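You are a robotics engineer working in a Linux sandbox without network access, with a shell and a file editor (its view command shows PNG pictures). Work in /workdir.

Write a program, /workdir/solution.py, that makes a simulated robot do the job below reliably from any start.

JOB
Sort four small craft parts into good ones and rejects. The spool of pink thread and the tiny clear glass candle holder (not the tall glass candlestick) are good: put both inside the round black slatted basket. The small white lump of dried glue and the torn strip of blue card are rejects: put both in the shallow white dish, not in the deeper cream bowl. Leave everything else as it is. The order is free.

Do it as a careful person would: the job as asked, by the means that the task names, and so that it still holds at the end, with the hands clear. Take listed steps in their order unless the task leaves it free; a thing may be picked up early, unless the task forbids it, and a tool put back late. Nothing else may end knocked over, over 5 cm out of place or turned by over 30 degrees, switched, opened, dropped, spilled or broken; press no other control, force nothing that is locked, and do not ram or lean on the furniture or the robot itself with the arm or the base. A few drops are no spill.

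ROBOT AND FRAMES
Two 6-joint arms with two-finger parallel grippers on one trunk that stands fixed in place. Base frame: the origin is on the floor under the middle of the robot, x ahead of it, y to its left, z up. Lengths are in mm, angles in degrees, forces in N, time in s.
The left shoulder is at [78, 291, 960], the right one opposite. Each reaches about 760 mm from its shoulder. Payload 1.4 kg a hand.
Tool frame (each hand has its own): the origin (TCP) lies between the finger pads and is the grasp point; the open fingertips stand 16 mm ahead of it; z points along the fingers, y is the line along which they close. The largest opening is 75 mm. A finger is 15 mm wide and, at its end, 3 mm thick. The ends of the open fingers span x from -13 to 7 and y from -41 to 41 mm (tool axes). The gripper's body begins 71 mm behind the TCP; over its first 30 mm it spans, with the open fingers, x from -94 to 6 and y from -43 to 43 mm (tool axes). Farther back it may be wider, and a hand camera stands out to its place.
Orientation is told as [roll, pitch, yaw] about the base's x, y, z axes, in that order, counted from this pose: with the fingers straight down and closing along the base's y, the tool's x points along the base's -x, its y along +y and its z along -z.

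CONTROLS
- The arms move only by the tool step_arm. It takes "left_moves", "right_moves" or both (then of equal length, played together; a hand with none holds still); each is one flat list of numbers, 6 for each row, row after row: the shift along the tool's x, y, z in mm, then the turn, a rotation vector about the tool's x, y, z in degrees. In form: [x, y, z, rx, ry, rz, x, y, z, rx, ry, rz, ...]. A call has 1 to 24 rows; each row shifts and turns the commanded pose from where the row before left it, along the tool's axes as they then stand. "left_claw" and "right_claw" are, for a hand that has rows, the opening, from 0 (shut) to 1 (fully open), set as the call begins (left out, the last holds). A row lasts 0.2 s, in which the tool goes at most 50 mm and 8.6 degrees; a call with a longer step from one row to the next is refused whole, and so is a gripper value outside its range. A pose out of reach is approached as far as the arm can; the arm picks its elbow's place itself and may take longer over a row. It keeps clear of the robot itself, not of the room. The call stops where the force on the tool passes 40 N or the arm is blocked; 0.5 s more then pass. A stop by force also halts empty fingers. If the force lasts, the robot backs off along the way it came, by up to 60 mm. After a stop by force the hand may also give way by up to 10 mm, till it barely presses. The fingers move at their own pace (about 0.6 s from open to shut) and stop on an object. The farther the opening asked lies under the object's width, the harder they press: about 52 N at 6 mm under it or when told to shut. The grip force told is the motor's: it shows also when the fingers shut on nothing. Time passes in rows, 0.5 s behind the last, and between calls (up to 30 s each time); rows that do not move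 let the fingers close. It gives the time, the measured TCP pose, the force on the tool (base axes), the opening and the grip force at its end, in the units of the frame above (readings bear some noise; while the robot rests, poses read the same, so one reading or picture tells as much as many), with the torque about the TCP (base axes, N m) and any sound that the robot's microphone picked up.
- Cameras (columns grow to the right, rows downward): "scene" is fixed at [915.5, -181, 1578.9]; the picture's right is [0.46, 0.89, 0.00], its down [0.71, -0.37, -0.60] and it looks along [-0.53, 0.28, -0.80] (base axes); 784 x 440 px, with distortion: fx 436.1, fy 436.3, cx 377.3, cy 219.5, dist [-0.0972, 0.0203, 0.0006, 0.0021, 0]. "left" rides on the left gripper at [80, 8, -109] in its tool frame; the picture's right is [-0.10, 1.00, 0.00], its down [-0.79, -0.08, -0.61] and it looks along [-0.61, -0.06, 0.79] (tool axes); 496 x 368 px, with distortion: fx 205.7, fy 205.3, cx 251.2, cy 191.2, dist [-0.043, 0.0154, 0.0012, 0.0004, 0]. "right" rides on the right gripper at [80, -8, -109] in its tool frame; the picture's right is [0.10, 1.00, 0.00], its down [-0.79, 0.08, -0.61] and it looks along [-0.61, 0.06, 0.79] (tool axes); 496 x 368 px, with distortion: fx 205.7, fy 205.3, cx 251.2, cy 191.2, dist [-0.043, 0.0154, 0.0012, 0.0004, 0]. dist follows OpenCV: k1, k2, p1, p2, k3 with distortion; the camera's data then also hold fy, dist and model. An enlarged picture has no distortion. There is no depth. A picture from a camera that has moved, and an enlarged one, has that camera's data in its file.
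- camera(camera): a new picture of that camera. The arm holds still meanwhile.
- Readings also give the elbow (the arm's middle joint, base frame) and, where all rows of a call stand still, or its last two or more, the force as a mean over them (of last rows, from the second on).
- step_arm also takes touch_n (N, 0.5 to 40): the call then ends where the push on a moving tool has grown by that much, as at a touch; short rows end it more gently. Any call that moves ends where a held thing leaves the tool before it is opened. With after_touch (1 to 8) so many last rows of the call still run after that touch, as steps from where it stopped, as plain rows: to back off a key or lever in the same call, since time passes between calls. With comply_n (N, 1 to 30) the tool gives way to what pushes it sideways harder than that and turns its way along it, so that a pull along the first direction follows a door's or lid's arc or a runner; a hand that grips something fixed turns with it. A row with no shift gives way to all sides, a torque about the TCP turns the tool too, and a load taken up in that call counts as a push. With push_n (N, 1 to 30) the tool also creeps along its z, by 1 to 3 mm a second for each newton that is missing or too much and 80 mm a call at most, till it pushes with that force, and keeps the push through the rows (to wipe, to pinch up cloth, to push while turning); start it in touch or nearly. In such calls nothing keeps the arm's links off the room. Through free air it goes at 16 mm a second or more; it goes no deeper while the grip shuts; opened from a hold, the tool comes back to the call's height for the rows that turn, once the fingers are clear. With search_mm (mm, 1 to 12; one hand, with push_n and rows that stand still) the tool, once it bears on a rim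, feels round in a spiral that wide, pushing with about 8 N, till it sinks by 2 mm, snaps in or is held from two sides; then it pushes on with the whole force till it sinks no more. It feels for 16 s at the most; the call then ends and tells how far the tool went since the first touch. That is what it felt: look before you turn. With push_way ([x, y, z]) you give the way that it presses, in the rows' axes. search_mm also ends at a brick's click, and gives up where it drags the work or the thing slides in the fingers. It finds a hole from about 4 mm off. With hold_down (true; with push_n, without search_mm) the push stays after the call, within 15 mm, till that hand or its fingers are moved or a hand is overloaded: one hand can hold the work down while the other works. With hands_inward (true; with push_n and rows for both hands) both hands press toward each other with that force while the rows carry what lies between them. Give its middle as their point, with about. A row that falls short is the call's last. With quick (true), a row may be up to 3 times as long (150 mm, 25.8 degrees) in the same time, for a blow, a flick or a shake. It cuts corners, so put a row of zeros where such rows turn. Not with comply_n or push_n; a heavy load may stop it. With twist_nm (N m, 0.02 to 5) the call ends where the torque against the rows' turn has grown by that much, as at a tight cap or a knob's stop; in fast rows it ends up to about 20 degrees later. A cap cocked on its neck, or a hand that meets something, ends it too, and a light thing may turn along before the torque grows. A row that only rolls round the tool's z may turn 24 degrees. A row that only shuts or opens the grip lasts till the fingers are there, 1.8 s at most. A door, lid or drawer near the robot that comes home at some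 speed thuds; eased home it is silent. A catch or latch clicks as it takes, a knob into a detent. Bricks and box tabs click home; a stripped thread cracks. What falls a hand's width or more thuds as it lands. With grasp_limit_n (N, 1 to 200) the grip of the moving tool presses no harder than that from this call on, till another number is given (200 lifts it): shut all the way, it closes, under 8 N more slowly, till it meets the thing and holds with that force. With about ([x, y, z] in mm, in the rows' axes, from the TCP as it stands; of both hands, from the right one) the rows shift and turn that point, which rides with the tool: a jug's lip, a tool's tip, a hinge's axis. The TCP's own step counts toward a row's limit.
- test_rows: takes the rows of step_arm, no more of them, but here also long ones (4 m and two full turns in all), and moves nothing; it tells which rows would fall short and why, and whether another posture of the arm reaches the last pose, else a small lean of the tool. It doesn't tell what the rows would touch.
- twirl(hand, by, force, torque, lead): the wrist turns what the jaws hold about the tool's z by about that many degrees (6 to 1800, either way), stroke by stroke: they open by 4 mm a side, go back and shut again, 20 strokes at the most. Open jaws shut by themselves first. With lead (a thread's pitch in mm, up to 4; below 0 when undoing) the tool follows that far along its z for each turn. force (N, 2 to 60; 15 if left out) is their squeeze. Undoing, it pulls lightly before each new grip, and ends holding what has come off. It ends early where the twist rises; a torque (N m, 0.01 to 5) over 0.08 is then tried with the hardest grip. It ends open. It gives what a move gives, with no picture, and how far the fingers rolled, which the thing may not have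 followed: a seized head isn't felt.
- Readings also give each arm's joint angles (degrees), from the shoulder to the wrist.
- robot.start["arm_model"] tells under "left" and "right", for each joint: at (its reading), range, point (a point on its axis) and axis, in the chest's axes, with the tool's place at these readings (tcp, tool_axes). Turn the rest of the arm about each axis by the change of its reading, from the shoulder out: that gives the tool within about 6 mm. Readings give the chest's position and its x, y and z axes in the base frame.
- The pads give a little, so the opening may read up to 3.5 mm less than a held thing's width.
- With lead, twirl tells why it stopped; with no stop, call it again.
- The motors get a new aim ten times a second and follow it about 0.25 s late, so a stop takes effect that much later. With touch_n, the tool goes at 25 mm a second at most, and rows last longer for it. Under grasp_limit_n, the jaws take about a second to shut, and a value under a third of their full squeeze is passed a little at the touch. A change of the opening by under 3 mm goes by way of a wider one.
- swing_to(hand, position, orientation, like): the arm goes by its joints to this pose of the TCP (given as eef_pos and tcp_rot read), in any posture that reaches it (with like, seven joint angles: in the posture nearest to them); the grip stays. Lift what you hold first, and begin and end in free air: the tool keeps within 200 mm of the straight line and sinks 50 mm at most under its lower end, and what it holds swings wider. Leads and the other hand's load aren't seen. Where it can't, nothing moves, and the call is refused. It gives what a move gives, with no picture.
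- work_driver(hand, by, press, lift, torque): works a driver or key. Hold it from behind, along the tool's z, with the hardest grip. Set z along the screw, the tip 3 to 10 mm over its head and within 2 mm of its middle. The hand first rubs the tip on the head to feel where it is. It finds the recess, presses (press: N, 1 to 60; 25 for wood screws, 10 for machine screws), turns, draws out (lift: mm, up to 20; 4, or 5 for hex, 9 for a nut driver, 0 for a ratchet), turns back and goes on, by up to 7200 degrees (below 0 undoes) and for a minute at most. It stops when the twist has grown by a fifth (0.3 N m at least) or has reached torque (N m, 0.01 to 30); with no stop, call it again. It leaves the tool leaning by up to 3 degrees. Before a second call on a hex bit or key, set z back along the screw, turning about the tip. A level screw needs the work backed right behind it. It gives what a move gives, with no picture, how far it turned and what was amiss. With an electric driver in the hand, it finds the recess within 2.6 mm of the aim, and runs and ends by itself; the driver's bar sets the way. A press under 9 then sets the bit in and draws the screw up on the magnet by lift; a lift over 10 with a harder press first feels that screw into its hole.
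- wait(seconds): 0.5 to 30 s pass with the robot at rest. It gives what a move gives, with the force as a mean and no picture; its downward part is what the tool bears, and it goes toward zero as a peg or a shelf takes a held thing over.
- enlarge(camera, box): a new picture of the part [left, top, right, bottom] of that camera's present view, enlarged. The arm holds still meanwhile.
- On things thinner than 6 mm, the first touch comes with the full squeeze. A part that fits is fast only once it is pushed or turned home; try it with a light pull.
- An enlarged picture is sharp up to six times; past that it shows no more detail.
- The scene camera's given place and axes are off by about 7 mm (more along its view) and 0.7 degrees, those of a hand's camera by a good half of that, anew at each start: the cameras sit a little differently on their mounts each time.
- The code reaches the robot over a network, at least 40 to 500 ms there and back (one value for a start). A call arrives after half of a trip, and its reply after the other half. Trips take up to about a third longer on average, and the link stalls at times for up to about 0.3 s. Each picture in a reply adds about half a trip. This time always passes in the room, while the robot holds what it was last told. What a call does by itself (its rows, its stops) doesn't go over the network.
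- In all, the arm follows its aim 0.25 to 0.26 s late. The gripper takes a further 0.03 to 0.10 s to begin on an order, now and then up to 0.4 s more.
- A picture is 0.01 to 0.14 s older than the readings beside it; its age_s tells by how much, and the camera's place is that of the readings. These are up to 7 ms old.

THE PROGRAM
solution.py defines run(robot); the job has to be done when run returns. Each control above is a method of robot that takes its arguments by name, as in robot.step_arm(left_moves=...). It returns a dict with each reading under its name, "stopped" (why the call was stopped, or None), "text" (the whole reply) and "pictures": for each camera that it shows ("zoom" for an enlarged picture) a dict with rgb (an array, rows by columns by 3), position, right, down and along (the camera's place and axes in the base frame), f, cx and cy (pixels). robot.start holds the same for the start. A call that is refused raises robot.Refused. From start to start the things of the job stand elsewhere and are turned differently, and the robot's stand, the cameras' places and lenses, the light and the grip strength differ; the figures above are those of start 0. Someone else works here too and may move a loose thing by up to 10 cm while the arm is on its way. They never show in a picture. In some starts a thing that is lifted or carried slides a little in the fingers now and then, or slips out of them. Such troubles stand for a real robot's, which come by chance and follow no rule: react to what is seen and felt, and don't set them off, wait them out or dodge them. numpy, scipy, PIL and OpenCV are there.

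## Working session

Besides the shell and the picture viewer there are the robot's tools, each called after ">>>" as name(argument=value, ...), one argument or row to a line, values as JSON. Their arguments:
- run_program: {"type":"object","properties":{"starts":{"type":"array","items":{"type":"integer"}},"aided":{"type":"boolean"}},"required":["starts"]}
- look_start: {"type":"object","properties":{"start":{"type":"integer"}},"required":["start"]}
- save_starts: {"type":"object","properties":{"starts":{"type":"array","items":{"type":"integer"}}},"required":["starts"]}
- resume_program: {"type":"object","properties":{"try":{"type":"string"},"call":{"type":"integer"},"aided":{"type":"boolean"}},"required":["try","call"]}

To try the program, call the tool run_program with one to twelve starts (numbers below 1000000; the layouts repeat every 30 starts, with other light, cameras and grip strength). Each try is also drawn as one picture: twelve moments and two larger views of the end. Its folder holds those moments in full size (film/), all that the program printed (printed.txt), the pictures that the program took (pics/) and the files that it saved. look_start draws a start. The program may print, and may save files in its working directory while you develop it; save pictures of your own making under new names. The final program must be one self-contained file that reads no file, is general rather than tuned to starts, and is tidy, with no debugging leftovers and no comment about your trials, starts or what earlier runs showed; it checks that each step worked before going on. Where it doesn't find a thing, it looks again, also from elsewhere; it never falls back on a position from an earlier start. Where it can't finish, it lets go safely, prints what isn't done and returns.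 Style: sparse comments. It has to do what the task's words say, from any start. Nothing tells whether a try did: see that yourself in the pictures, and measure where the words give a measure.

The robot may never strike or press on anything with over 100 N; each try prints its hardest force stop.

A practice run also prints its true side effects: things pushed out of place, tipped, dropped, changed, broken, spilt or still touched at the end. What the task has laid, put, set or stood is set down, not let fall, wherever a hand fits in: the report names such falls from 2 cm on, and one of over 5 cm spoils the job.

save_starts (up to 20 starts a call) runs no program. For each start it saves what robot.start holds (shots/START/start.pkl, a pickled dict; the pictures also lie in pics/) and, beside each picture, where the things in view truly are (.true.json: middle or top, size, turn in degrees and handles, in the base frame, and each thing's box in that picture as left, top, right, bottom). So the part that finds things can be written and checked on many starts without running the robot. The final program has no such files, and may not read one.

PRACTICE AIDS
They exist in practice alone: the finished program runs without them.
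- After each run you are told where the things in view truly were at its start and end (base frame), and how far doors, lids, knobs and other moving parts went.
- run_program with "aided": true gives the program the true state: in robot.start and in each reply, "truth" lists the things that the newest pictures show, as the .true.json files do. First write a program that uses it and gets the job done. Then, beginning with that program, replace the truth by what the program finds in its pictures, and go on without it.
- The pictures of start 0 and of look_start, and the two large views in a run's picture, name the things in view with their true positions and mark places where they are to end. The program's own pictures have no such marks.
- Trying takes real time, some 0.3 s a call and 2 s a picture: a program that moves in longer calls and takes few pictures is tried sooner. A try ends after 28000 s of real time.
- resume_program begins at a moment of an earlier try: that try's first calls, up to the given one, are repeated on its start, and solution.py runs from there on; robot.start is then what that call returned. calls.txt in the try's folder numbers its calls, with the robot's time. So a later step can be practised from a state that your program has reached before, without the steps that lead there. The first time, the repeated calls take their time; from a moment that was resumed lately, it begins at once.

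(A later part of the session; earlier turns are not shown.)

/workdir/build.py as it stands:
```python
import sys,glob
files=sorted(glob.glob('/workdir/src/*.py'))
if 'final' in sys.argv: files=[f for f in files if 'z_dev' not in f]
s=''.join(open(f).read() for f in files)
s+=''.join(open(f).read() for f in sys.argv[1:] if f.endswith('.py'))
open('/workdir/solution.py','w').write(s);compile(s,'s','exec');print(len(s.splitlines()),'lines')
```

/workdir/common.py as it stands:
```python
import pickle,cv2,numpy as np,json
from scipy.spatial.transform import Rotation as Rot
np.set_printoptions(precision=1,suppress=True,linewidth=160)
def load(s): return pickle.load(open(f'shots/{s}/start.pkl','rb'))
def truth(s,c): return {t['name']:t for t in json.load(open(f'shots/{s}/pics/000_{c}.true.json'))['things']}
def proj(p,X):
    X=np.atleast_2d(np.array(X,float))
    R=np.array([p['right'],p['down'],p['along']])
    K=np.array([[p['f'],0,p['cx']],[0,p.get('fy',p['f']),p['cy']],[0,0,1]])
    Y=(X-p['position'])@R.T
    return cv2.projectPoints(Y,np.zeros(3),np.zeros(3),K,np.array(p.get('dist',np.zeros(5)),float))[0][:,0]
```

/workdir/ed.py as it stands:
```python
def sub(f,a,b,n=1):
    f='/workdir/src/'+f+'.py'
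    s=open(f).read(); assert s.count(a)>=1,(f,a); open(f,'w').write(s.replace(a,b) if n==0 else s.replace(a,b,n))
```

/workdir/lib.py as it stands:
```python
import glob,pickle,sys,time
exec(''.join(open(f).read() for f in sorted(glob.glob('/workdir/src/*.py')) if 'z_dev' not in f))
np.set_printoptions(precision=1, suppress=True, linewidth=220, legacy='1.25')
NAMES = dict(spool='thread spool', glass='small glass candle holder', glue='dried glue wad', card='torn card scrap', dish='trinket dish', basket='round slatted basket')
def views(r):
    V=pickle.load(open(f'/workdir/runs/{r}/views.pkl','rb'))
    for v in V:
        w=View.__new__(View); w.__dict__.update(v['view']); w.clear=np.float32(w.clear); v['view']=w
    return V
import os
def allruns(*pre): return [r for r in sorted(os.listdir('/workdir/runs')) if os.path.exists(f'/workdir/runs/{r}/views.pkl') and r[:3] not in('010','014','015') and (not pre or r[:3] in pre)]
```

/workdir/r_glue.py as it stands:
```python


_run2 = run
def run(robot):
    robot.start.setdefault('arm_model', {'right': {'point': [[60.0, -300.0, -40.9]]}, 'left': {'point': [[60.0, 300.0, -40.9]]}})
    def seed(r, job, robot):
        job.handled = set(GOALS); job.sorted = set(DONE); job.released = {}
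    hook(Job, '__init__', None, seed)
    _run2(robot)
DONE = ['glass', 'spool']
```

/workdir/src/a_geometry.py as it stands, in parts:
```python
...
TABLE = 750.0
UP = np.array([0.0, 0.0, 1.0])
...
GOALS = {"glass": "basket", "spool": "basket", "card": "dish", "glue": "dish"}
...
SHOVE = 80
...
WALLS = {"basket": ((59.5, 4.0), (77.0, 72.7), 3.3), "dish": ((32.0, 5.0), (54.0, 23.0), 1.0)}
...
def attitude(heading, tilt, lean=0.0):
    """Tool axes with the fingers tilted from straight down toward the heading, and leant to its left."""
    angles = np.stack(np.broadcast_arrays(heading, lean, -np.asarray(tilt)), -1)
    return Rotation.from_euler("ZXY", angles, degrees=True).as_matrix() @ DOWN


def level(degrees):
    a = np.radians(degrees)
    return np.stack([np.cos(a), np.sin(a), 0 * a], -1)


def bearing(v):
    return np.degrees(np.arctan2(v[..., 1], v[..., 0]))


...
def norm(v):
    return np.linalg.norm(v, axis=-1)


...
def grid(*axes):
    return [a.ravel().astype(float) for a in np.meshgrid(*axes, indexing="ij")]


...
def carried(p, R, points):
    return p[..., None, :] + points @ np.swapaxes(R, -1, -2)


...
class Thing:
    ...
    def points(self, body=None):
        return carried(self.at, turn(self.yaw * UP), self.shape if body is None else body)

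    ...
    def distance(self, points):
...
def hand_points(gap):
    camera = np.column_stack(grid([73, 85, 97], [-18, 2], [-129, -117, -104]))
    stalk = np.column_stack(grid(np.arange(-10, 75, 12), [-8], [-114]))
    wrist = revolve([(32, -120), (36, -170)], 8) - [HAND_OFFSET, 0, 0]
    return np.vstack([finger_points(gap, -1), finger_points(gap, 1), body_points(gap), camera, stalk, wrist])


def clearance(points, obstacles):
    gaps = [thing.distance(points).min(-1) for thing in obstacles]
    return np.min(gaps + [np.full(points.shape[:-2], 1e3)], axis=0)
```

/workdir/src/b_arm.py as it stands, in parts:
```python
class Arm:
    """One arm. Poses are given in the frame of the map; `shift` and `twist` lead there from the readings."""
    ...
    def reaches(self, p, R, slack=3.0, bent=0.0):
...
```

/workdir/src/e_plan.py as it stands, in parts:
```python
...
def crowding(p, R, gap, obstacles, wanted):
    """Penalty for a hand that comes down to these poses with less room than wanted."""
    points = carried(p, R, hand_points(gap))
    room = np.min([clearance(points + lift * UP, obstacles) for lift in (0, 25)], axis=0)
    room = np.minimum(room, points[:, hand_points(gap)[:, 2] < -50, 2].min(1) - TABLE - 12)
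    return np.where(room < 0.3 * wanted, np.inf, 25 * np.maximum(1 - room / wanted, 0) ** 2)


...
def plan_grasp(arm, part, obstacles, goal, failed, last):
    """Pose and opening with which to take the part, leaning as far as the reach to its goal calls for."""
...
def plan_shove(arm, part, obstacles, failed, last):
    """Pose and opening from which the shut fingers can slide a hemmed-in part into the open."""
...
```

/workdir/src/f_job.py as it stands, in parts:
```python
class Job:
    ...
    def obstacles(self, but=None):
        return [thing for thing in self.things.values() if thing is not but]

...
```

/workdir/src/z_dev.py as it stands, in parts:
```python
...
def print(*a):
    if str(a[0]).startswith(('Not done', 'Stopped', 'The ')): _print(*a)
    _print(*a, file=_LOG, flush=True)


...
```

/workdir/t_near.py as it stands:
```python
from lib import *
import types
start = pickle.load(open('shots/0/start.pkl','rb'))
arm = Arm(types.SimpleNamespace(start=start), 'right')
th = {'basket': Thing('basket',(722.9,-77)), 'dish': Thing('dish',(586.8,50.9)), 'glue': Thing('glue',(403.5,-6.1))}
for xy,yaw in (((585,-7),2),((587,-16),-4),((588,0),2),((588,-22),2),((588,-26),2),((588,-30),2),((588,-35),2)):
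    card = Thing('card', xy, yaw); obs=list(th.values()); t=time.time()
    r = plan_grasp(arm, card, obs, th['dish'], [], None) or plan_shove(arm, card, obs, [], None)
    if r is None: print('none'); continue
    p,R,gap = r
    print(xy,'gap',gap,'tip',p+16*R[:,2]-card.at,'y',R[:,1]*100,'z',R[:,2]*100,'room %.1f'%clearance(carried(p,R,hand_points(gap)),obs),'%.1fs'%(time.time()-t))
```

```bash
cd /workdir && python3 - <<'EOF'
from ed import sub
sub('e_plan', '''        return np.max([crowding(p[i] + s * along[i], R[i], 0, obstacles, 11) for s in np.linspace(0, SHOVE, 7)], axis=0)
''', '''        stroke = [p[i] + s * along[i] for s in np.linspace(0, SHOVE, 7)]
        return np.max([crowding(q, R[i], 0, obstacles, 9, lifts=[0]) for q in stroke], axis=0)
''')
sub('e_plan', '''def crowding(p, R, gap, obstacles, wanted):''', '''def crowding(p, R, gap, obstacles, wanted, lifts=(0, 25)):''')
sub('e_plan', '''for lift in (0, 25)], axis=0)''', '''for lift in lifts], axis=0)''')
sub('e_plan', '''np.arange(0, 51, 5), np.arange(-20, 21, 10))
    R, along''', '''np.arange(0, 61, 5), np.arange(-30, 31, 10))
    R, along''')
EOF
python3 t_near.py
cat > t_plan2.py <<'EOF'
from lib import *
from common import load,truth
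from multiprocessing import Pool
import types
def one(s):
    T={}
    for c in('scene','left','right'): T.update(truth(s,c))
    arm=Arm(types.SimpleNamespace(start=load(s)),'right')
    th={k:Thing(k,T[n]['centre'],T[n]['yaw']+110*(k=='glue') if k in('card','glue') else 0) for k,n in NAMES.items()}
    out='%2d '%s
    for k in GOALS:
        part=th.pop(k)
        g=plan_grasp(arm,part,list(th.values()),th[GOALS[k]],[],None)
        if g is None: out+=k+' NOGRASP | '; continue
        p,R,gap=g
        out+='%s gap %d slope %2.0f tipz %4.1f room %4.1f | '%(k,gap,np.degrees(np.arcsin(abs(R[2,1]))),(p+16*R[:,2])[2]-750,clearance(carried(p,R,hand_points(gap)),list(th.values())))
    return out
for o in Pool(2).map(one,range(30)): print(o)
EOF
python3 t_plan2.py
```

```text
none
(587, -16) gap 0 tip [49.4 -3.5  5. ] y [-81.6  55.1 -17.4] z [ 49.7  51.8 -69.6] room 9.3 0.4s
none
(588, -22) gap 0 tip [49.5  1.7  5. ] y [-83.   44.1 -34.2] z [ 54.6  51.1 -66.4] room 9.7 0.4s
(588, -26) gap 32.0 tip [ 2.4  2.9 14.4] y [-29.6  81.4  50. ] z [ 47.3  58.  -66.3] room 3.8 0.4s
(588, -30) gap 32.0 tip [2.5 0.1 4.5] y [-3.5 99.9  0. ] z [ 50.    1.7 -86.6] room 5.2 0.1s
(588, -35) gap 32.0 tip [2.5 0.1 4.5] y [-3.5 99.9  0. ] z [ 50.    1.7 -86.6] room 9.7 0.1s
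 0 glass gap 56 slope  0 tipz 17.5 room 26.6 | spool gap 54 slope  0 tipz 27.0 room 53.9 | card gap 42 slope  0 tipz  3.4 room 59.5 | glue gap 64 slope  0 tipz  3.4 room 148.8 | 
 1 glass gap 56 slope  0 tipz 15.5 room 22.9 | spool gap 54 slope  0 tipz 24.7 room 29.6 | card gap 42 slope  0 tipz  2.8 room 29.1 | glue gap 64 slope  0 tipz  2.8 room 93.3 | 
 2 glass gap 56 slope  0 tipz 21.6 room 32.1 | spool gap 54 slope  0 tipz 31.5 room 31.3 | card gap 42 slope  0 tipz  2.2 room 79.2 | glue gap 64 slope  0 tipz  2.2 room 47.9 | 
 3 glass gap 56 slope  0 tipz 13.3 room 17.3 | spool gap 54 slope  0 tipz 22.4 room 35.4 | card gap 42 slope  0 tipz  2.8 room 48.9 | glue gap 64 slope  0 tipz  2.8 room 89.9 | 
 4 glass gap 56 slope  0 tipz 10.9 room 10.9 | spool gap 54 slope  0 tipz 19.9 room 39.2 | card gap 42 slope  0 tipz  3.4 room 15.9 | glue gap 64 slope  0 tipz  2.2 room 13.2 | 
 5 glass gap 56 slope  0 tipz 10.9 room 27.8 | spool gap 54 slope  0 tipz 19.9 room 52.2 | card gap 42 slope  0 tipz  2.2 room 30.3 | glue gap 64 slope  0 tipz  2.2 room 63.3 | 
 6 glass gap 56 slope  0 tipz 10.9 room 27.9 | spool gap 54 slope  0 tipz 19.9 room  9.8 | card gap 42 slope  0 tipz  2.2 room 58.2 | glue gap 64 slope  0 tipz  2.2 room 88.6 | 
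 7 glass gap 56 slope  0 tipz 10.9 room 26.4 | spool gap 54 slope  0 tipz 19.9 room 76.9 | card gap 42 slope  0 tipz  2.2 room 48.4 | glue gap 64 slope  0 tipz  2.2 room 71.5 | 
 8 glass gap 56 slope  0 tipz 21.6 room 74.6 | spool gap 54 slope  0 tipz 31.5 room 41.1 | card gap 42 slope  0 tipz  3.4 room 71.7 | glue gap 64 slope  0 tipz  3.4 room 158.8 | 
 9 glass gap 56 slope  0 tipz 21.6 room 30.0 | spool gap 54 slope  0 tipz 31.5 room 42.1 | card gap 42 slope  0 tipz  3.4 room 76.6 | glue gap 64 slope  0 tipz  3.4 room 119.3 | 
10 glass gap 56 slope  0 tipz 11.5 room 18.9 | spool gap 54 slope  0 tipz 20.5 room 31.3 | card gap 42 slope  0 tipz  4.0 room 12.0 | glue gap 64 slope  0 tipz  3.4 room 103.2 | 
11 glass gap 56 slope  0 tipz 21.6 room 26.5 | spool gap 54 slope  0 tipz 31.5 room 42.2 | card gap 42 slope  0 tipz  2.8 room 68.9 | glue gap 64 slope  0 tipz  2.8 room 31.8 | 
12 glass gap 56 slope  0 tipz 17.8 room 22.5 | spool gap 54 slope  0 tipz 27.3 room 26.2 | card gap 42 slope  0 tipz  3.4 room 94.0 | glue gap 64 slope  0 tipz  3.4 room 57.9 | 
13 glass gap 56 slope  0 tipz 10.9 room 47.5 | spool gap 54 slope  0 tipz 19.9 room 43.2 | card gap 42 slope  0 tipz  2.2 room 58.8 | glue gap 64 slope  0 tipz  2.2 room 86.6 | 
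14 glass gap 56 slope  0 tipz 11.5 room 43.2 | spool gap 54 slope  0 tipz 20.5 room 14.9 | card gap 42 slope  0 tipz  3.4 room 44.8 | glue gap 64 slope  0 tipz  3.4 room 116.7 | 
15 glass gap 56 slope  0 tipz 11.5 room 37.3 | spool gap 54 slope  0 tipz 20.5 room 24.3 | card gap 42 slope  0 tipz  2.2 room 76.7 | glue gap 64 slope  0 tipz  2.2 room 131.1 | 
16 glass gap 56 slope  0 tipz 21.6 room 41.6 | spool gap 54 slope  0 tipz 31.5 room 37.6 | card gap 42 slope  0 tipz  2.2 room 113.7 | glue gap 64 slope  0 tipz  2.2 room 35.6 | 
17 glass gap 56 slope  0 tipz 20.5 room 37.0 | spool gap 54 slope  0 tipz 30.3 room 32.3 | card gap 42 slope  0 tipz  2.8 room 63.9 | glue gap 64 slope  0 tipz  3.4 room 11.4 | 
18 glass gap 56 slope  0 tipz 10.3 room 10.2 | spool gap 54 slope  0 tipz 19.3 room 12.6 | card gap 42 slope  0 tipz  2.2 room 73.2 | glue gap 64 slope  0 tipz  2.2 room 37.1 | 
19 glass gap 56 slope  0 tipz 21.6 room 18.4 | spool gap 54 slope  0 tipz 31.5 room 56.8 | card gap 42 slope  0 tipz  3.4 room 101.5 | glue gap 64 slope  0 tipz  3.4 room 40.4 | 
20 glass gap 56 slope  0 tipz 14.5 room 38.0 | spool gap 54 slope  0 tipz 23.7 room 12.4 | card gap 42 slope  0 tipz  3.4 room 91.6 | glue gap 64 slope  0 tipz  1.0 room 119.6 | 
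21 glass gap 56 slope  0 tipz 21.6 room 32.3 | spool gap 54 slope  0 tipz 32.3 room 19.6 | card gap 42 slope  0 tipz  2.2 room 85.1 | glue gap 64 slope  0 tipz  2.2 room 54.7 | 
22 glass gap 56 slope  0 tipz 21.6 room 38.2 | spool gap 54 slope  0 tipz 31.5 room 18.1 | card gap 42 slope  0 tipz  2.8 room 20.9 | glue gap 64 slope  0 tipz  2.8 room 54.5 | 
23 glass gap 56 slope  0 tipz 21.6 room 20.1 | spool gap 54 slope  0 tipz 31.5 room 27.4 | card gap 42 slope  0 tipz  3.4 room 96.1 | glue gap 64 slope  0 tipz  3.4 room 129.3 | 
24 glass gap 56 slope  0 tipz 21.6 room 55.0 | spool gap 54 slope  0 tipz 33.1 room 23.1 | card gap 42 slope  0 tipz  4.0 room 63.7 | glue gap 64 slope  0 tipz  5.5 room 127.6 | 
25 glass gap 56 slope  0 tipz 21.6 room 19.2 | spool gap 54 slope  0 tipz 31.5 room 117.3 | card gap 42 slope  0 tipz  4.5 room 30.8 | glue gap 64 slope  0 tipz  3.4 room 49.8 | 
26 glass gap 56 slope  0 tipz 20.9 room 20.3 | spool gap 54 slope  0 tipz 30.7 room 108.3 | card gap 42 slope  0 tipz  3.4 room 57.0 | glue gap 64 slope  0 tipz  3.4 room 74.1 | 
27 glass gap 56 slope  0 tipz 21.6 room 19.4 | spool gap 54 slope  0 tipz 31.5 room 11.7 | card gap 42 slope  0 tipz  3.4 room 70.6 | glue gap 64 slope  0 tipz  3.4 room 91.7 | 
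28 glass gap 56 slope  0 tipz 21.6 room 23.4 | spool gap 54 slope  0 tipz 31.5 room 40.6 | card gap 42 slope  0 tipz  4.0 room 44.8 | glue gap 64 slope  0 tipz  4.0 room 112.8 | 
29 glass gap 56 slope  0 tipz 21.6 room 50.5 | spool gap 54 slope  0 tipz 31.5 room 34.5 | card gap 42 slope  0 tipz  3.4 room 29.4 | glue gap 64 slope  0 tipz  4.0 room 101.2 | 
```

```bash
cd /workdir && cat >> t_near.py <<'EOF'
for xy,yaw in (((585,-7),2),((588,0),2)):
    part = Thing('card', xy, yaw)
    way, side, tilt, lean = grid(part.yaw+np.array([0,180]), np.arange(-180,180,30), np.arange(0, 61, 10), np.arange(-30, 31, 10))
    R, along = attitude(way + side, tilt, lean), level(way)
    p = part.at - (part.shape[:, 0].max() + 15) * along + 5 * UP - 16 * R[..., 2]
    ok=arm.reaches(p, R) & arm.reaches(p + SHOVE * along, R)
    H=hand_points(0)
    pts=np.array([carried(p+s*along,R,H) for s in np.linspace(0,SHOVE,7)])
    rooms={k:t.distance(pts).min((0,2)) for k,t in th.items()}
    rooms['table']=pts[:,:,H[:,2]<-50,2].min((0,2))-TABLE-12
    room=np.min(list(rooms.values()),0)
    for m in (ok,ok|True):
      for b in np.flatnonzero(m)[np.argsort(-room[m])[:4]]:
        print(xy,ok[b],way[b],side[b],tilt[b],lean[b],{k:round(float(v[b]),1) for k,v in rooms.items()})
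EOF
python3 t_near.py | tail -16
```

```text
(585, -7) True 2.0 30.0 40.0 20.0 {'basket': 0.7, 'dish': -0.5, 'glue': 75.3, 'table': 14.6}
(585, -7) True 2.0 0.0 30.0 20.0 {'basket': 0.0, 'dish': -0.9, 'glue': 42.4, 'table': 33.6}
(585, -7) True 2.0 0.0 30.0 10.0 {'basket': 7.6, 'dish': -1.1, 'glue': 43.9, 'table': 42.7}
(585, -7) True 182.0 -150.0 40.0 10.0 {'basket': 2.3, 'dish': -1.2, 'glue': 73.7, 'table': 19.0}
(585, -7) False 2.0 -180.0 0.0 -30.0 {'basket': 17.6, 'dish': 0.4, 'glue': 65.4, 'table': 33.9}
(585, -7) False 2.0 -180.0 0.0 -20.0 {'basket': 17.7, 'dish': 0.2, 'glue': 65.3, 'table': 46.0}
(585, -7) False 2.0 -180.0 10.0 -30.0 {'basket': 0.5, 'dish': -0.0, 'glue': 81.5, 'table': 31.9}
(585, -7) False 2.0 -180.0 10.0 -20.0 {'basket': 2.6, 'dish': -0.1, 'glue': 80.8, 'table': 43.8}
(588, 0) True 2.0 30.0 40.0 30.0 {'basket': -3.9, 'dish': -6.5, 'glue': 72.7, 'table': 9.6}
(588, 0) True 2.0 30.0 40.0 20.0 {'basket': -1.4, 'dish': -7.2, 'glue': 68.8, 'table': 14.6}
(588, 0) True 182.0 -90.0 50.0 -30.0 {'basket': 1.0, 'dish': -7.2, 'glue': 74.1, 'table': -5.6}
(588, 0) True 182.0 -90.0 50.0 -20.0 {'basket': -4.8, 'dish': -7.2, 'glue': 88.6, 'table': -5.0}
(588, 0) True 2.0 30.0 40.0 30.0 {'basket': -3.9, 'dish': -6.5, 'glue': 72.7, 'table': 9.6}
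(588, 0) False 182.0 0.0 0.0 -30.0 {'basket': -4.7, 'dish': -6.6, 'glue': 74.0, 'table': 33.9}
(588, 0) False 2.0 -180.0 0.0 -30.0 {'basket': 14.3, 'dish': -6.7, 'glue': 63.8, 'table': 33.9}
(588, 0) False 2.0 0.0 0.0 20.0 {'basket': -6.4, 'dish': -6.8, 'glue': 109.1, 'table': 46.0}
```

```bash
cd /workdir && python3 - <<'EOF'
from ed import sub
sub('e_plan', '''        stroke = [p[i] + s * along[i] for s in np.linspace(0, SHOVE, 7)]
        return np.max([crowding(q, R[i], 0, obstacles, 9, lifts=[0]) for q in stroke], axis=0)
''', '''        stroke = np.hstack([carried(p[i] + s * along[i], R[i], hand_points(0)) for s in np.linspace(0, SHOVE, 7)])
        return crowding(p[i], R[i], 0, obstacles, 11) + 0.5 * np.maximum(8 - clearance(stroke, obstacles), 0) ** 2
''')
sub('e_plan', '''def crowding(p, R, gap, obstacles, wanted, lifts=(0, 25)):''', '''def crowding(p, R, gap, obstacles, wanted):''')
sub('e_plan', '''for lift in lifts], axis=0)''', '''for lift in (0, 25)], axis=0)''')
sub('e_plan', '''[-120, -90, -60, 60, 90, 120], np.arange(0, 61, 5), np.arange(-30, 31, 10))''', '''np.arange(-180, 180, 30), np.arange(0, 51, 10), np.arange(-30, 31, 10))''')
sub('e_plan', '''    p[:, 2] += np.maximum(part.at[2] + 1 - lowest, 0)
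    cost[~arm.reaches(p, R, slack=1)] = np.inf
''', '''    rise = np.maximum(part.at[2] + 1 - lowest, 0)
    p[:, 2] += rise
    cost[~arm.reaches(p, R, slack=1) | (rise > 8)] = np.inf
''')
EOF
sed -i '/^for xy,yaw in (((585,-7),2),((588,0),2)):/,$d' t_near.py
cat >> t_near.py <<'EOF'
    if gap==0:
        a=level(bearing(card.at-p-16*R[:,2])); print('     stroke room',{k:round(float(min(t.distance(carried(p+s*a,R,hand_points(0))).min() for s in range(0,81,5))),1) for k,t in th.items()})
EOF
python3 t_near.py; python3 t_plan2.py | grep -c NOGRASP
```

```text
(585, -7) gap 0 tip [-49.5  -1.7   5. ] y [-49.8  79.7  34.2] z [ 40.6  56.3 -72. ] room 18.4 0.2s
     stroke room {'basket': 0.7, 'dish': -0.6, 'glue': 75.3}
(587, -16) gap 0 tip [49.4 -3.5  5. ] y [-81.6  55.1 -17.4] z [ 47.   45.9 -75.4] room 7.4 0.2s
     stroke room {'basket': 7.4, 'dish': 2.6, 'glue': 74.6}
(588, 0) gap 0 tip [-49.5  -1.7   5. ] y [-45.9  73.4  50. ] z [ 34.2  66.5 -66.3] room 12.1 0.2s
     stroke room {'basket': -3.9, 'dish': -6.8, 'glue': 72.7}
(588, -22) gap 0 tip [49.5  1.7  5. ] y [-83.   44.1 -34.2] z [ 53.3  44.5 -72. ] room 9.0 0.2s
     stroke room {'basket': 9.0, 'dish': 5.8, 'glue': 72.8}
(588, -26) gap 0 tip [49.5  1.7  5. ] y [86.5  3.  50. ] z [ 50.    1.7 -86.6] room 11.6 0.2s
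     stroke room {'basket': 11.6, 'dish': 14.9, 'glue': 71.8}
(588, -30) gap 32.0 tip [2.5 0.1 4.5] y [-3.5 99.9  0. ] z [ 50.    1.7 -86.6] room 5.2 0.0s
(588, -35) gap 32.0 tip [2.5 0.1 4.5] y [-3.5 99.9  0. ] z [ 50.    1.7 -86.6] room 9.7 0.0s
0
```

```bash
cd /workdir && python3 build.py r_glue.py
```

```text
1440 lines
```

>>> resume_program(
  try="041_start477",
  call=108,
  aided=true,
)

```text
start 477: the program ran to its end; ended at 705 s after 319 calls; force stops 0; side effects: none; picture: runs/043_start477/film.png
truly, at the start (base frame, mm): thread spool middle [649.0, -148.0, 771.0], turned 67.0 degrees; round slatted basket middle [730.0, -69.0, 788.0], turned -45.0 degrees; small glass candle holder middle [440.0, -96.0, 764.0], turned 57.0 degrees; dried glue wad middle [408.0, 5.0, 756.0], turned -69.0 degrees; trinket dish middle [590.0, 60.0, 762.0], turned 32.0 degrees; torn card scrap middle [506.0, -123.0, 759.0], turned -42.0 degrees; ring light middle [585.0, 251.0, 955.0], turned -45.0 degrees; eraser middle [624.0, -231.0, 756.0], turned -45.0 degrees; ring light key middle [563.0, 239.0, 772.0], slid to -0.0 (shut 0.0, open 2.0)
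truly, at the end (base frame, mm): thread spool middle [743.0, -72.0, 775.0], turned 52.0 degrees; round slatted basket middle [726.0, -67.0, 788.0], turned -47.0 degrees; small glass candle holder middle [703.0, -71.0, 768.0], turned 61.0 degrees; dried glue wad middle [603.0, 76.0, 764.0], turned -143.0 degrees; trinket dish middle [591.0, 61.0, 762.0], turned 32.0 degrees; torn card scrap middle [651.0, 14.0, 754.0], turned 11.0 degrees; glue dish middle [211.0, 684.0, 763.0], turned -26.0 degrees; glued vase middle [325.0, 578.0, 802.0], turned -45.0 degrees; silver glitter jar lid middle [203.0, 799.0, 866.0], turned -45.0 degrees; flat glue brush middle [57.0, 774.0, 756.0], turned -53.0 degrees; shallow plastic tub middle [344.0, 598.0, 777.0], turned -28.0 degrees; silver glitter jar middle [203.0, 799.0, 811.0], turned -45.0 degrees; glue bottle lid middle [130.0, 858.0, 861.0], turned 105.0 degrees; plastic offcut middle [129.0, 815.0, 751.0], turned -38.0 degrees; glue bottle middle [130.0, 858.0, 807.0], turned 105.0 degrees; tall glass candlestick middle [296.0, 825.0, 852.0], turned -35.0 degrees
truly, parts that move: ring light key slides from 0 (shut) to 2 (open) mm: -0 at the start, -0 to -0 on the way, -0 at the end
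Not done: the card is not in the dish.
```

```bash
cd /workdir && grep -v -E '^\s+(sight|steer|look)' runs/043_start477/dev.txt | cut -c1-200
```

```text
SURVEY ['glass', 'spool', 'card', 'glue']
OVER [600.8 -39.6 750. ]
PICK card 219.2 card 0.92 at [584. -10.] yaw 2 err [-0.9  0.1] eyaw 0
! no grasp plan card 0.92 at [584. -10.] yaw 2 err [-0.9  0.1] eyaw 0
! shove plan (array([-49.5,  -1.7,   5. ]), array([39.9, 20.3, -7. ]))
  spot card 0.81 at [584.  -8.] yaw 4 err [-0.7  1.4] eyaw 2 (close 0.81)
! no grasp plan card 0.81 at [584.  -8.] yaw 4 err [-0.7  1.4] eyaw 2
! shove plan (array([-49.4,  -3.5,   5. ]), array([39.2, 21.8, -5.1]))
  down    #14 tips 43.7 cmd [ 1.8 -2.9  5.9] F [ 4.8  2.4 -1.4] gap 74.8 0.1 obj(tool) [ -4.4 -42.3  79. ] z 754.0 tilt 117
  shut    #15 tips 57.1 cmd [ 1.9 -2.1  5.2] F [ 1.7  1.8 -2.4] gap 0.0 14.3 obj(tool) [ -4.2 -42.3  79.8] z 754.0 tilt 117
  spot card 0.83 at [583.  -9.] yaw 4 err [-2.1  0.7] eyaw 2 (close 0.83)
! no grasp plan card 0.83 at [583.  -9.] yaw 4 err [-2.1  0.7] eyaw 2
! shove plan (array([-49.4,  -3.5,   5. ]), array([39.2, 21.8, -5.1]))
  landed  #22 tips -1.2 cmd [ -0.5  -3.7 -13.4] F [-7.5 -3.7  4.6] gap 0.0 14.3 obj(tool) [-39.3 -24.9  37.2] z 754.0 tilt 117
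  MOVED torn card scrap [588.0, 0.0, 754.0] [650.0, 14.0, 754.0] call 23
  ! shoved #23 tips -1.2 cmd [  9.7  -4.4 -13.4] F [-8.9 -4.4  4.6] gap 0.0 14.7 obj(tool) [-36.9 -15.3  37.1] z 754.0 tilt 117
  down    #23 tips -1.2 cmd [  9.7  -4.4 -13.4] F [-8.9 -4.4  4.6] gap 0.0 14.7 obj(tool) [-36.9 -15.3  37.1] z 754.0 tilt 117
  shut    #24 tips 0.0 cmd [  2.2  -3.8 -14.6] F [-7.9 -2.3  3.8] gap 0.0 14.1 obj(tool) [-30.1 -11.6  37.2] z 754.0 tilt 117
  ! failed #26 tips 34.0 cmd [ 3.7  0.  12.3] F [ 0.4  0.3 -1.4] gap 74.8 0.1 obj(tool) [ -6.2 -30.3  72.7] z 754.0 tilt 117
! not inside card none
SURVEY ['card']
OVER [518.7  21.4 750. ]
OVER [ 600.9 -154.9  750. ]
OVER [ 465.7 -191.1  750. ]
OVER [395.4 -47.  750. ]
OVER [276.3  60.2 750. ]
OVER [381.2 158.9 750. ]
OVER [657.6  45.2 750. ]
PICK card 285.7 card 0.75 at [648.   5.] yaw 12 err [0.2 1.2] eyaw 1
! no grasp plan card 0.75 at [648.   5.] yaw 12 err [0.2 1.2] eyaw 1
! shove plan None
  ! failed #56 tips 204.1 cmd [ 0.3 -1.2  8.1] F [3.9 1.6 0.5] gap 74.8 0.1 obj(tool) [ 73.  -39.9 218.4] z 754.0 tilt 117
! not inside card none
SURVEY ['card']
OVER [518.7  21.4 750. ]
OVER [ 600.9 -154.9  750. ]
OVER [ 465.7 -191.1  750. ]
OVER [395.4 -47.  750. ]
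OVER [276.3  60.2 750. ]
OVER [381.2 158.9 750. ]
OVER [657.6  45.2 750. ]
PICK card 332.1 card 0.72 at [646.   5.] yaw 12 err [-1.7  1.2] eyaw 1
! no grasp plan card 0.72 at [646.   5.] yaw 12 err [-1.7  1.2] eyaw 1
! shove plan None
  ! failed #86 tips 206.1 cmd [ 0.7 -0.4  8.5] F [-2.5 -0.8 -2. ] gap 74.8 0.1 obj(tool) [ 74.3 -41.2 220. ] z 754.0 tilt 117
! not inside card none
PICK glue 349.1 glue 1.22 at [403.  -6.] yaw 42 err [-1.4 -1. ] eyaw 1
  plan tilt 19 yaw 0 roll 1 gap 64 r 451 skew 0
  spot glue 1.13 at [404.  -4.] yaw 42 err [-1.  1.] eyaw 1 (close 1.13)
  plan tilt 19 yaw 0 roll 1 gap 64 r 453 skew 0
  spot glue 1.14 at [403.  -2.] yaw 42 err [-1.3  2.5] eyaw 1 (close 1.14)
  plan tilt 19 yaw 0 roll 1 gap 64 r 454 skew 0
  landed  #103 tips -1.3 cmd [ -1.1  -2.4 -11. ] F [-3.9 -3.7  5.3] gap 64.1 0.7 obj(tool) [ 0.8 -3.8 10.5] z 756.0 tilt 19
  down    #104 tips -0.9 cmd [ -4.2  -5.8 -11.4] F [-0.9 -1.   5. ] gap 47.6 0.0 obj(tool) [ 5.3 -4.2  9.3] z 756.0 tilt 19
  shut    #105 tips -1.0 cmd [ -4.4  -6.  -11.3] F [-2.7 -3.2  3.6] gap 36.2 12.4 obj(tool) [ 6.3 -2.1  8.8] z 756.0 tilt 18
  picked  #107 tips 39.4 cmd [2.8 2.6 9.6] F [-0.3 -0.6 -2.5] gap 36.2 11.9 obj(tool) [ 7.  -2.  10.1] z 795.0 tilt 20
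  fall 4 [ 12.3   4.9 -72.7  26.7   0. ]
  fall 4 [ 11.9   5.6 -69.7  26.4   0. ]
  NUDGE trinket dish [2. 1. 0.] yaw 0.0 tilt 0 call 116
  lowered #118 tips 8.5 cmd [ -5.4  -5.1 -16.2] F [10.3  6.5  3.1] gap 36.5 12.0 obj(tool) [ 4.6 -1.7 11. ] z 772.0 tilt 23
  settled #118 tips 8.5 cmd [ -5.4  -5.1 -16.2] F [10.3  6.5  3.1] gap 36.5 12.0 obj(tool) [ 4.6 -1.7 11. ] z 772.0 tilt 23
  MOVED dried glue wad [602.0, 74.0, 772.0] [603.0, 76.0, 764.0] call 119
  NUDGE trinket dish [-1.  0.  0.] yaw 0.0 tilt 0 call 120
  inside glue glue 1.00 at [600.  66.] yaw 0 err [-0.3  0.1] eyaw 33
  inside spool spool 0.88 at [741. -82.] yaw 0 err [ 1.4 -0.1]
  inside glass glass 1.00 at [701. -76.] yaw 0 err [1.  4.9]
  inside glue glue 1.00 at [600.  66.] yaw 0 err [-0.3  0.2] eyaw 33
SURVEY ['card']
OVER [518.7  21.4 750. ]
OVER [ 600.9 -154.9  750. ]
OVER [ 465.7 -191.1  750. ]
OVER [395.4 -47.  750. ]
OVER [276.3  60.2 750. ]
OVER [381.2 158.9 750. ]
OVER [657.6  45.2 750. ]
PICK card 445.4 card 0.74 at [648.   5.] yaw 12 err [0.4 1.8] eyaw 1
! no grasp plan card 0.74 at [648.   5.] yaw 12 err [0.4 1.8] eyaw 1
! shove plan None
  ! failed #155 tips 204.8 cmd [-0.6 -0.3  9.1] F [7.3 4.8 2.8] gap 75.1 0.0 obj(tool) [ 83.  -36.1 214.1] z 754.0 tilt 117
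! not inside card none
SURVEY ['card']
OVER [518.7  21.4 750. ]
OVER [ 600.9 -154.9  750. ]
OVER [ 465.7 -191.1  750. ]
OVER [395.4 -47.  750. ]
OVER [276.3  60.2 750. ]
OVER [381.2 158.9 750. ]
OVER [657.6  45.2 750. ]
PICK card 492.8 card 0.74 at [648.   5.] yaw 12 err [0.3 1.7] eyaw 1
! no grasp plan card 0.74 at [648.   5.] yaw 12 err [0.3 1.7] eyaw 1
! shove plan None
  ! failed #185 tips 207.5 cmd [-0.3 -0.1  8.3] F [6.1 2.9 1. ] gap 75.1 0.0 obj(tool) [ 83.8 -38.7 216.5] z 754.0 tilt 117
! not inside card none
SURVEY ['card']
OVER [518.7  21.4 750. ]
OVER [ 600.9 -154.9  750. ]
OVER [ 465.7 -191.1  750. ]
OVER [395.4 -47.  750. ]
OVER [276.3  60.2 750. ]
OVER [381.2 158.9 750. ]
OVER [657.6  45.2 750. ]
PICK card 539.6 card 0.74 at [648.   5.] yaw 12 err [0.2 1.7] eyaw 1
! no grasp plan card 0.74 at [648.   5.] yaw 12 err [0.2 1.7] eyaw 1
! shove plan None
  ! failed #215 tips 195.9 cmd [ 0.6  0.3 10.4] F [ 0.8 -0.5 -1.7] gap 75.1 0.0 obj(tool) [ 61.4 -38.4 214.8] z 754.0 tilt 117
! not inside card none
  inside spool spool 0.88 at [741. -82.] yaw 0 err [ 1.4 -0. ]
  inside glass glass 1.00 at [701. -76.] yaw 0 err [1. 5.]
  inside glue glue 1.00 at [600.  66.] yaw 0 err [-0.3  0.1] eyaw 33
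SURVEY ['card']
OVER [518.7  21.4 750. ]
OVER [ 600.9 -154.9  750. ]
OVER [ 465.7 -191.1  750. ]
OVER [395.4 -47.  750. ]
OVER [276.3  60.2 750. ]
OVER [381.2 158.9 750. ]
OVER [657.6  45.2 750. ]
PICK card 588.8 card 0.73 at [646.   5.] yaw 12 err [-1.6  1.4] eyaw 1
! no grasp plan card 0.73 at [646.   5.] yaw 12 err [-1.6  1.4] eyaw 1
! shove plan None
  ! failed #249 tips 206.1 cmd [-0.4 -0.2 10.3] F [1.7 1.  0. ] gap 75.1 0.1 obj(tool) [ 80.  -39.4 217.2] z 754.0 tilt 117
! not inside card none
SURVEY ['card']
OVER [518.7  21.4 750. ]
OVER [ 600.9 -154.9  750. ]
OVER [ 465.7 -191.1  750. ]
OVER [395.4 -47.  750. ]
OVER [276.3  60.2 750. ]
OVER [381.2 158.9 750. ]
OVER [657.6  45.2 750. ]
PICK card 635.6 card 0.73 at [648.   5.] yaw 12 err [0.3 1.7] eyaw 1
! no grasp plan card 0.73 at [648.   5.] yaw 12 err [0.3 1.7] eyaw 1
! shove plan None
  ! failed #279 tips 206.6 cmd [ 1.7 -0.3  9.3] F [ 3.9  1.6 -0.1] gap 75.1 0.1 obj(tool) [ 77.4 -40.4 219.7] z 754.0 tilt 117
! not inside card none
SURVEY ['card']
OVER [518.7  21.4 750. ]
OVER [ 600.9 -154.9  750. ]
OVER [ 465.7 -191.1  750. ]
OVER [395.4 -47.  750. ]
OVER [276.3  60.2 750. ]
OVER [381.2 158.9 750. ]
OVER [657.6  45.2 750. ]
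PICK card 682.9 card 0.74 at [648.   5.] yaw 12 err [0.2 1.7] eyaw 1
! no grasp plan card 0.74 at [648.   5.] yaw 12 err [0.2 1.7] eyaw 1
! shove plan None
  ! failed #309 tips 209.0 cmd [-0.9 -1.4  6.6] F [6.2 3.8 2.5] gap 75.1 0.0 obj(tool) [ 82.1 -39.9 219.4] z 754.0 tilt 117
! not inside card none
  inside spool spool 0.88 at [741. -82.] yaw 0 err [ 1.3 -0. ]
  inside glass glass 1.00 at [701. -76.] yaw 0 err [1. 5.]
  inside glue glue 1.00 at [600.  66.] yaw 0 err [-0.3  0.1] eyaw 33
Not done: the card is not in the dish.
end cpu 70
```

```bash
cd /workdir && python3 - <<'EOF'
from ed import sub
sub('e_plan', '''def plan_shove(arm, part, obstacles, failed, last):
    """Pose and opening from which the shut fingers can slide a hemmed-in part into the open."""
    ways = part.yaw + np.arange(0, 360, 180 if part.kind == "card" else 20)
''', '''def plan_shove(arm, part, obstacles, goal, failed, last):
    """Pose and opening from which the shut fingers can slide a hemmed-in part to where it can be gripped."""
    def frees(way):
        moved = Thing(part.kind, part.at + (SHOVE - 20) * level(way), part.yaw, part.lying)
        return clearance(moved.points(), obstacles) > 5 and plan_grasp(arm, moved, obstacles, goal, [], None)

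    ways = list(filter(frees, part.yaw + np.arange(0, 360, 180 if part.kind == "card" else 30)))
    if not ways:
        return None
''')
sub('e_plan', '''    moved = part.points() + (SHOVE - 25) * along[:, None]
''', '')
sub('e_plan', '''    cost += 1.5 * np.maximum(30 - clearance(moved, obstacles), 0)
''', '')
sub('f_job', '''            part, goal = self.things[kind], self.things[GOALS[kind]]
            others = self.obstacles(part)
            plan = plan_grasp(arm, part, others, goal, failed, last) or plan_shove(arm, part, others, failed, last)
''', '''            part = self.things[kind]
            situation = arm, part, self.obstacles(part), self.things[GOALS[kind]], self.failed[kind], last
            plan = plan_grasp(*situation) or plan_shove(*situation)
''')
sub('f_job', '''        arm, failed, last, low = self.arm, self.failed[kind], None, False
''', '''        arm, last, low = self.arm, None, False
''')
EOF
sed -i "s/plan_shove(arm, card, obs, \[\], None)/plan_shove(arm, card, obs, th['dish'], [], None)/" t_near.py; python3 t_near.py
cat > t_hem.py <<'EOF'
from lib import *
from common import load,truth
from multiprocessing import Pool
import types, collections
def one(s):
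    rng=np.random.default_rng(s); T={}
    for c in('scene','left','right'): T.update(truth(s,c))
    arm=Arm(types.SimpleNamespace(start=load(s)),'right')
    th={k:Thing(k,T[NAMES[k]]['centre']) for k in WALLS}; obs=list(th.values()); out=[]
    for k in GOALS:
        goal=th[GOALS[k]]; n=0
        while n<6:
            part=Thing(k,goal.at+(WALLS[goal.kind][1][0]+rng.uniform(-5,35))*level(rng.uniform(0,360)),rng.uniform(0,360),lying=k=='spool' and rng.random()<0.7)
            if clearance(part.points(),obs)<0: continue
            n+=1; a=(arm,part,obs,goal,[],None)
            r='grasp' if plan_grasp(*a) else 'shove' if plan_shove(*a) else 'none'
            out.append((k,r+('' if norm((part.at-arm.base)[:2])<690 else '_far')))
    return out
C=collections.Counter(sum(Pool(2).map(one,range(30)),[]))
for k in sorted(C): print(k,C[k])
EOF
time python3 t_hem.py
```

```text
none
(587, -16) gap 0 tip [49.4 -3.5  5. ] y [-81.6  55.1 -17.4] z [ 47.   45.9 -75.4] room 7.4 0.3s
     stroke room {'basket': 7.4, 'dish': 2.6, 'glue': 74.6}
none
(588, -22) gap 0 tip [49.5  1.7  5. ] y [-83.   44.1 -34.2] z [ 53.3  44.5 -72. ] room 9.0 0.2s
     stroke room {'basket': 9.0, 'dish': 5.8, 'glue': 72.8}
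(588, -26) gap 0 tip [49.5  1.7  5. ] y [86.5  3.  50. ] z [ 50.    1.7 -86.6] room 11.6 0.3s
     stroke room {'basket': 11.6, 'dish': 14.9, 'glue': 71.8}
(588, -30) gap 32.0 tip [2.5 0.1 4.5] y [-3.5 99.9  0. ] z [ 50.    1.7 -86.6] room 5.2 0.1s
(588, -35) gap 32.0 tip [2.5 0.1 4.5] y [-3.5 99.9  0. ] z [ 50.    1.7 -86.6] room 9.7 0.0s
('card', 'grasp') 71
('card', 'none') 35
('card', 'none_far') 33
('card', 'shove') 41
('glass', 'grasp') 70
('glass', 'grasp_far') 4
('glass', 'none') 24
('glass', 'none_far') 81
('glass', 'shove') 1
('glue', 'grasp') 98
('glue', 'none') 17
('glue', 'none_far') 32
('glue', 'shove') 33
('spool', 'grasp') 48
('spool', 'grasp_far') 2
('spool', 'none') 31
('spool', 'none_far') 81
('spool', 'shove') 18
real	0m59.383s
user	1m43.621s
sys	0m5.737s
```

```bash
cd /workdir && cat > t_near2.py <<'EOF'
from lib import *
import types
start = pickle.load(open('shots/0/start.pkl','rb'))
arm = Arm(types.SimpleNamespace(start=start), 'right')
th = {'basket': Thing('basket',(722.9,-77)), 'dish': Thing('dish',(586.8,50.9)), 'glue': Thing('glue',(403.5,-6.1))}
obs=list(th.values())
for xy,yaw in (((585,-7),2),((588,0),2),((648,5),12)):
    part = Thing('card', xy, yaw)
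    for w in (0,180):
        moved = Thing('card', part.at + (SHOVE - 20) * level(yaw+w), yaw)
        print(xy,w,'moved room %.1f'%clearance(moved.points(), obs), 'grasp', plan_grasp(arm,moved,obs,th['dish'],[],None) is not None)
        way, side, tilt, lean = grid([part.yaw+w], np.arange(-180,180,15), np.arange(0, 61, 5), np.arange(-30, 31, 10))
        R, along = attitude(way + side, tilt, lean), level(way)
        p = part.at - (part.shape[:, 0].max() + 15) * along + 5 * UP - 16 * R[..., 2]
        ok=arm.reaches(p, R) & arm.reaches(p + SHOVE * along, R)
        H=hand_points(0); i=np.flatnonzero(ok)
        if not len(i): continue
        r0=np.min([clearance(carried(p[i]+l*UP,R[i],H),obs) for l in (0,25)],0)
        r1=np.min([clearance(carried(p[i]+s*along[i],R[i],H),obs) for s in np.linspace(0,SHOVE,7)],0)
        for b in np.argsort(-(np.minimum(r0,8)+r1))[:3]: print('    ',side[i[b]],tilt[i[b]],lean[i[b]],'start %.1f stroke %.1f'%(r0[b],r1[b]))
EOF
python3 t_near2.py
```

```text
(585, -7) 0 moved room -2.9 grasp False
     30.0 60.0 20.0 start 20.9 stroke 0.4
     90.0 60.0 -30.0 start 21.5 stroke 0.3
     15.0 40.0 20.0 start 19.5 stroke 0.2
(585, -7) 180 moved room 1.9 grasp True
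     -150.0 60.0 10.0 start 12.2 stroke 0.0
     -150.0 60.0 0.0 start 10.6 stroke -0.9
     -135.0 60.0 0.0 start 7.7 stroke -0.8
(588, 0) 0 moved room -6.2 grasp False
     45.0 60.0 30.0 start 13.9 stroke -5.9
     30.0 45.0 30.0 start 12.8 stroke -6.2
     45.0 55.0 30.0 start 13.5 stroke -6.3
(588, 0) 180 moved room -5.6 grasp True
     -135.0 50.0 0.0 start 9.8 stroke -7.6
     -135.0 55.0 0.0 start 7.8 stroke -7.4
     -135.0 45.0 0.0 start 11.0 stroke -7.8
(648, 5) 0 moved room 6.6 grasp False
     15.0 60.0 0.0 start -1.4 stroke -1.4
     15.0 55.0 0.0 start -1.6 stroke -1.6
     15.0 50.0 0.0 start -1.8 stroke -1.8
(648, 5) 180 moved room -6.3 grasp False
     -180.0 60.0 0.0 start 2.2 stroke -5.4
     -180.0 55.0 0.0 start 0.7 stroke -4.4
     -180.0 60.0 -10.0 start 2.2 stroke -6.2
```

```bash
cd /workdir && python3 - <<'EOF'
from ed import sub
sub('e_plan', '''        return clearance(moved.points(), obstacles) > 5 and plan_grasp''', '''        return clearance(moved.points(), obstacles) > -7 and plan_grasp''')
sub('e_plan', '''        return crowding(p[i], R[i], 0, obstacles, 11) + 0.5 * np.maximum(8 - clearance(stroke, obstacles), 0) ** 2
''', '''        room = clearance(stroke, obstacles)
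        return np.where(room < -8, np.inf, crowding(p[i], R[i], 0, obstacles, 11) + 0.5 * np.maximum(8 - room, 0) ** 2)
''')
sub('e_plan', '''np.arange(-180, 180, 30), np.arange(0, 51, 10), np.arange(-30, 31, 10))''', '''np.arange(-180, 180, 15), np.arange(0, 56, 5), np.arange(-30, 31, 10))''')
EOF
python3 t_near.py;  time python3 t_hem.py; python3 build.py r_glue.py
```

```text
(585, -7) gap 0 tip [49.5  1.7  5. ] y [-28.8  94.2  17.4] z [ 64.   32.4 -69.6] room 5.8 0.4s
     stroke room {'basket': 5.9, 'dish': -0.4, 'glue': 31.3}
(587, -16) gap 0 tip [49.4 -3.5  5. ] y [85.  16.5 50. ] z [ 50.6   0.9 -86.3] room 7.5 0.2s
     stroke room {'basket': 7.5, 'dish': 4.2, 'glue': 69.0}
(588, 0) gap 0 tip [49.5  1.7  5. ] y [-73.1  68.2   0. ] z [ 48.2  51.7 -70.7] room 11.0 0.4s
     stroke room {'basket': 11.8, 'dish': -7.8, 'glue': 76.2}
(588, -22) gap 0 tip [49.5  1.7  5. ] y [82.8 25.3 50. ] z [ 53.8 -10.6 -83.7] room 7.7 0.2s
     stroke room {'basket': 7.7, 'dish': 7.4, 'glue': 66.9}
(588, -26) gap 0 tip [49.5  1.7  5. ] y [86.5  3.  50. ] z [ 50.    1.7 -86.6] room 11.6 0.2s
     stroke room {'basket': 11.6, 'dish': 14.9, 'glue': 71.8}
(588, -30) gap 32.0 tip [2.5 0.1 4.5] y [-3.5 99.9  0. ] z [ 50.    1.7 -86.6] room 5.2 0.0s
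(588, -35) gap 32.0 tip [2.5 0.1 4.5] y [-3.5 99.9  0. ] z [ 50.    1.7 -86.6] room 9.7 0.0s
('card', 'grasp') 71
('card', 'none') 32
('card', 'none_far') 33
('card', 'shove') 44
('glass', 'grasp') 70
('glass', 'grasp_far') 4
('glass', 'none') 21
('glass', 'none_far') 81
('glass', 'shove') 4
('glue', 'grasp') 98
('glue', 'none') 15
('glue', 'none_far') 32
('glue', 'shove') 35
('spool', 'grasp') 48
('spool', 'grasp_far') 2
('spool', 'none') 26
('spool', 'none_far') 81
('spool', 'shove') 23
1445 lines
real	1m19.363s
user	2m23.824s
sys	0m8.878s
```

>>> resume_program(
  try="041_start477",
  call=108,
  aided=true,
)

```text
start 477: the program ran to its end; ended at 506 s after 201 calls; force stops 0; side effects: none; picture: runs/044_start477/film.png
truly, at the start (base frame, mm): thread spool middle [649.0, -148.0, 771.0], turned 67.0 degrees; round slatted basket middle [730.0, -69.0, 788.0], turned -45.0 degrees; small glass candle holder middle [440.0, -96.0, 764.0], turned 57.0 degrees; dried glue wad middle [408.0, 5.0, 756.0], turned -69.0 degrees; trinket dish middle [590.0, 60.0, 762.0], turned 32.0 degrees; torn card scrap middle [506.0, -123.0, 759.0], turned -42.0 degrees; ring light middle [585.0, 251.0, 955.0], turned -45.0 degrees; eraser middle [624.0, -231.0, 756.0], turned -45.0 degrees; ring light key middle [563.0, 239.0, 772.0], slid to -0.0 (shut 0.0, open 2.0)
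truly, at the end (base frame, mm): thread spool middle [743.0, -72.0, 775.0], turned 52.0 degrees; round slatted basket middle [726.0, -67.0, 788.0], turned -47.0 degrees; small glass candle holder middle [703.0, -71.0, 768.0], turned 61.0 degrees; dried glue wad middle [612.0, 93.0, 764.0], turned -174.0 degrees; trinket dish middle [592.0, 95.0, 762.0], turned 10.0 degrees; torn card scrap middle [591.0, 82.0, 772.0], turned -11.0 degrees; glue dish middle [211.0, 684.0, 763.0], turned -26.0 degrees; glued vase middle [325.0, 578.0, 802.0], turned -45.0 degrees; silver glitter jar lid middle [203.0, 799.0, 866.0], turned -45.0 degrees; flat glue brush middle [57.0, 774.0, 756.0], turned -53.0 degrees; shallow plastic tub middle [344.0, 598.0, 777.0], turned -28.0 degrees; silver glitter jar middle [203.0, 799.0, 811.0], turned -45.0 degrees; glue bottle lid middle [130.0, 858.0, 861.0], turned 105.0 degrees; plastic offcut middle [129.0, 815.0, 751.0], turned -38.0 degrees; glue bottle middle [130.0, 858.0, 807.0], turned 105.0 degrees; tall glass candlestick middle [296.0, 825.0, 852.0], turned -35.0 degrees
truly, parts that move: ring light key slides from 0 (shut) to 2 (open) mm: -0 at the start, -0 to -0 on the way, -0 at the end
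```

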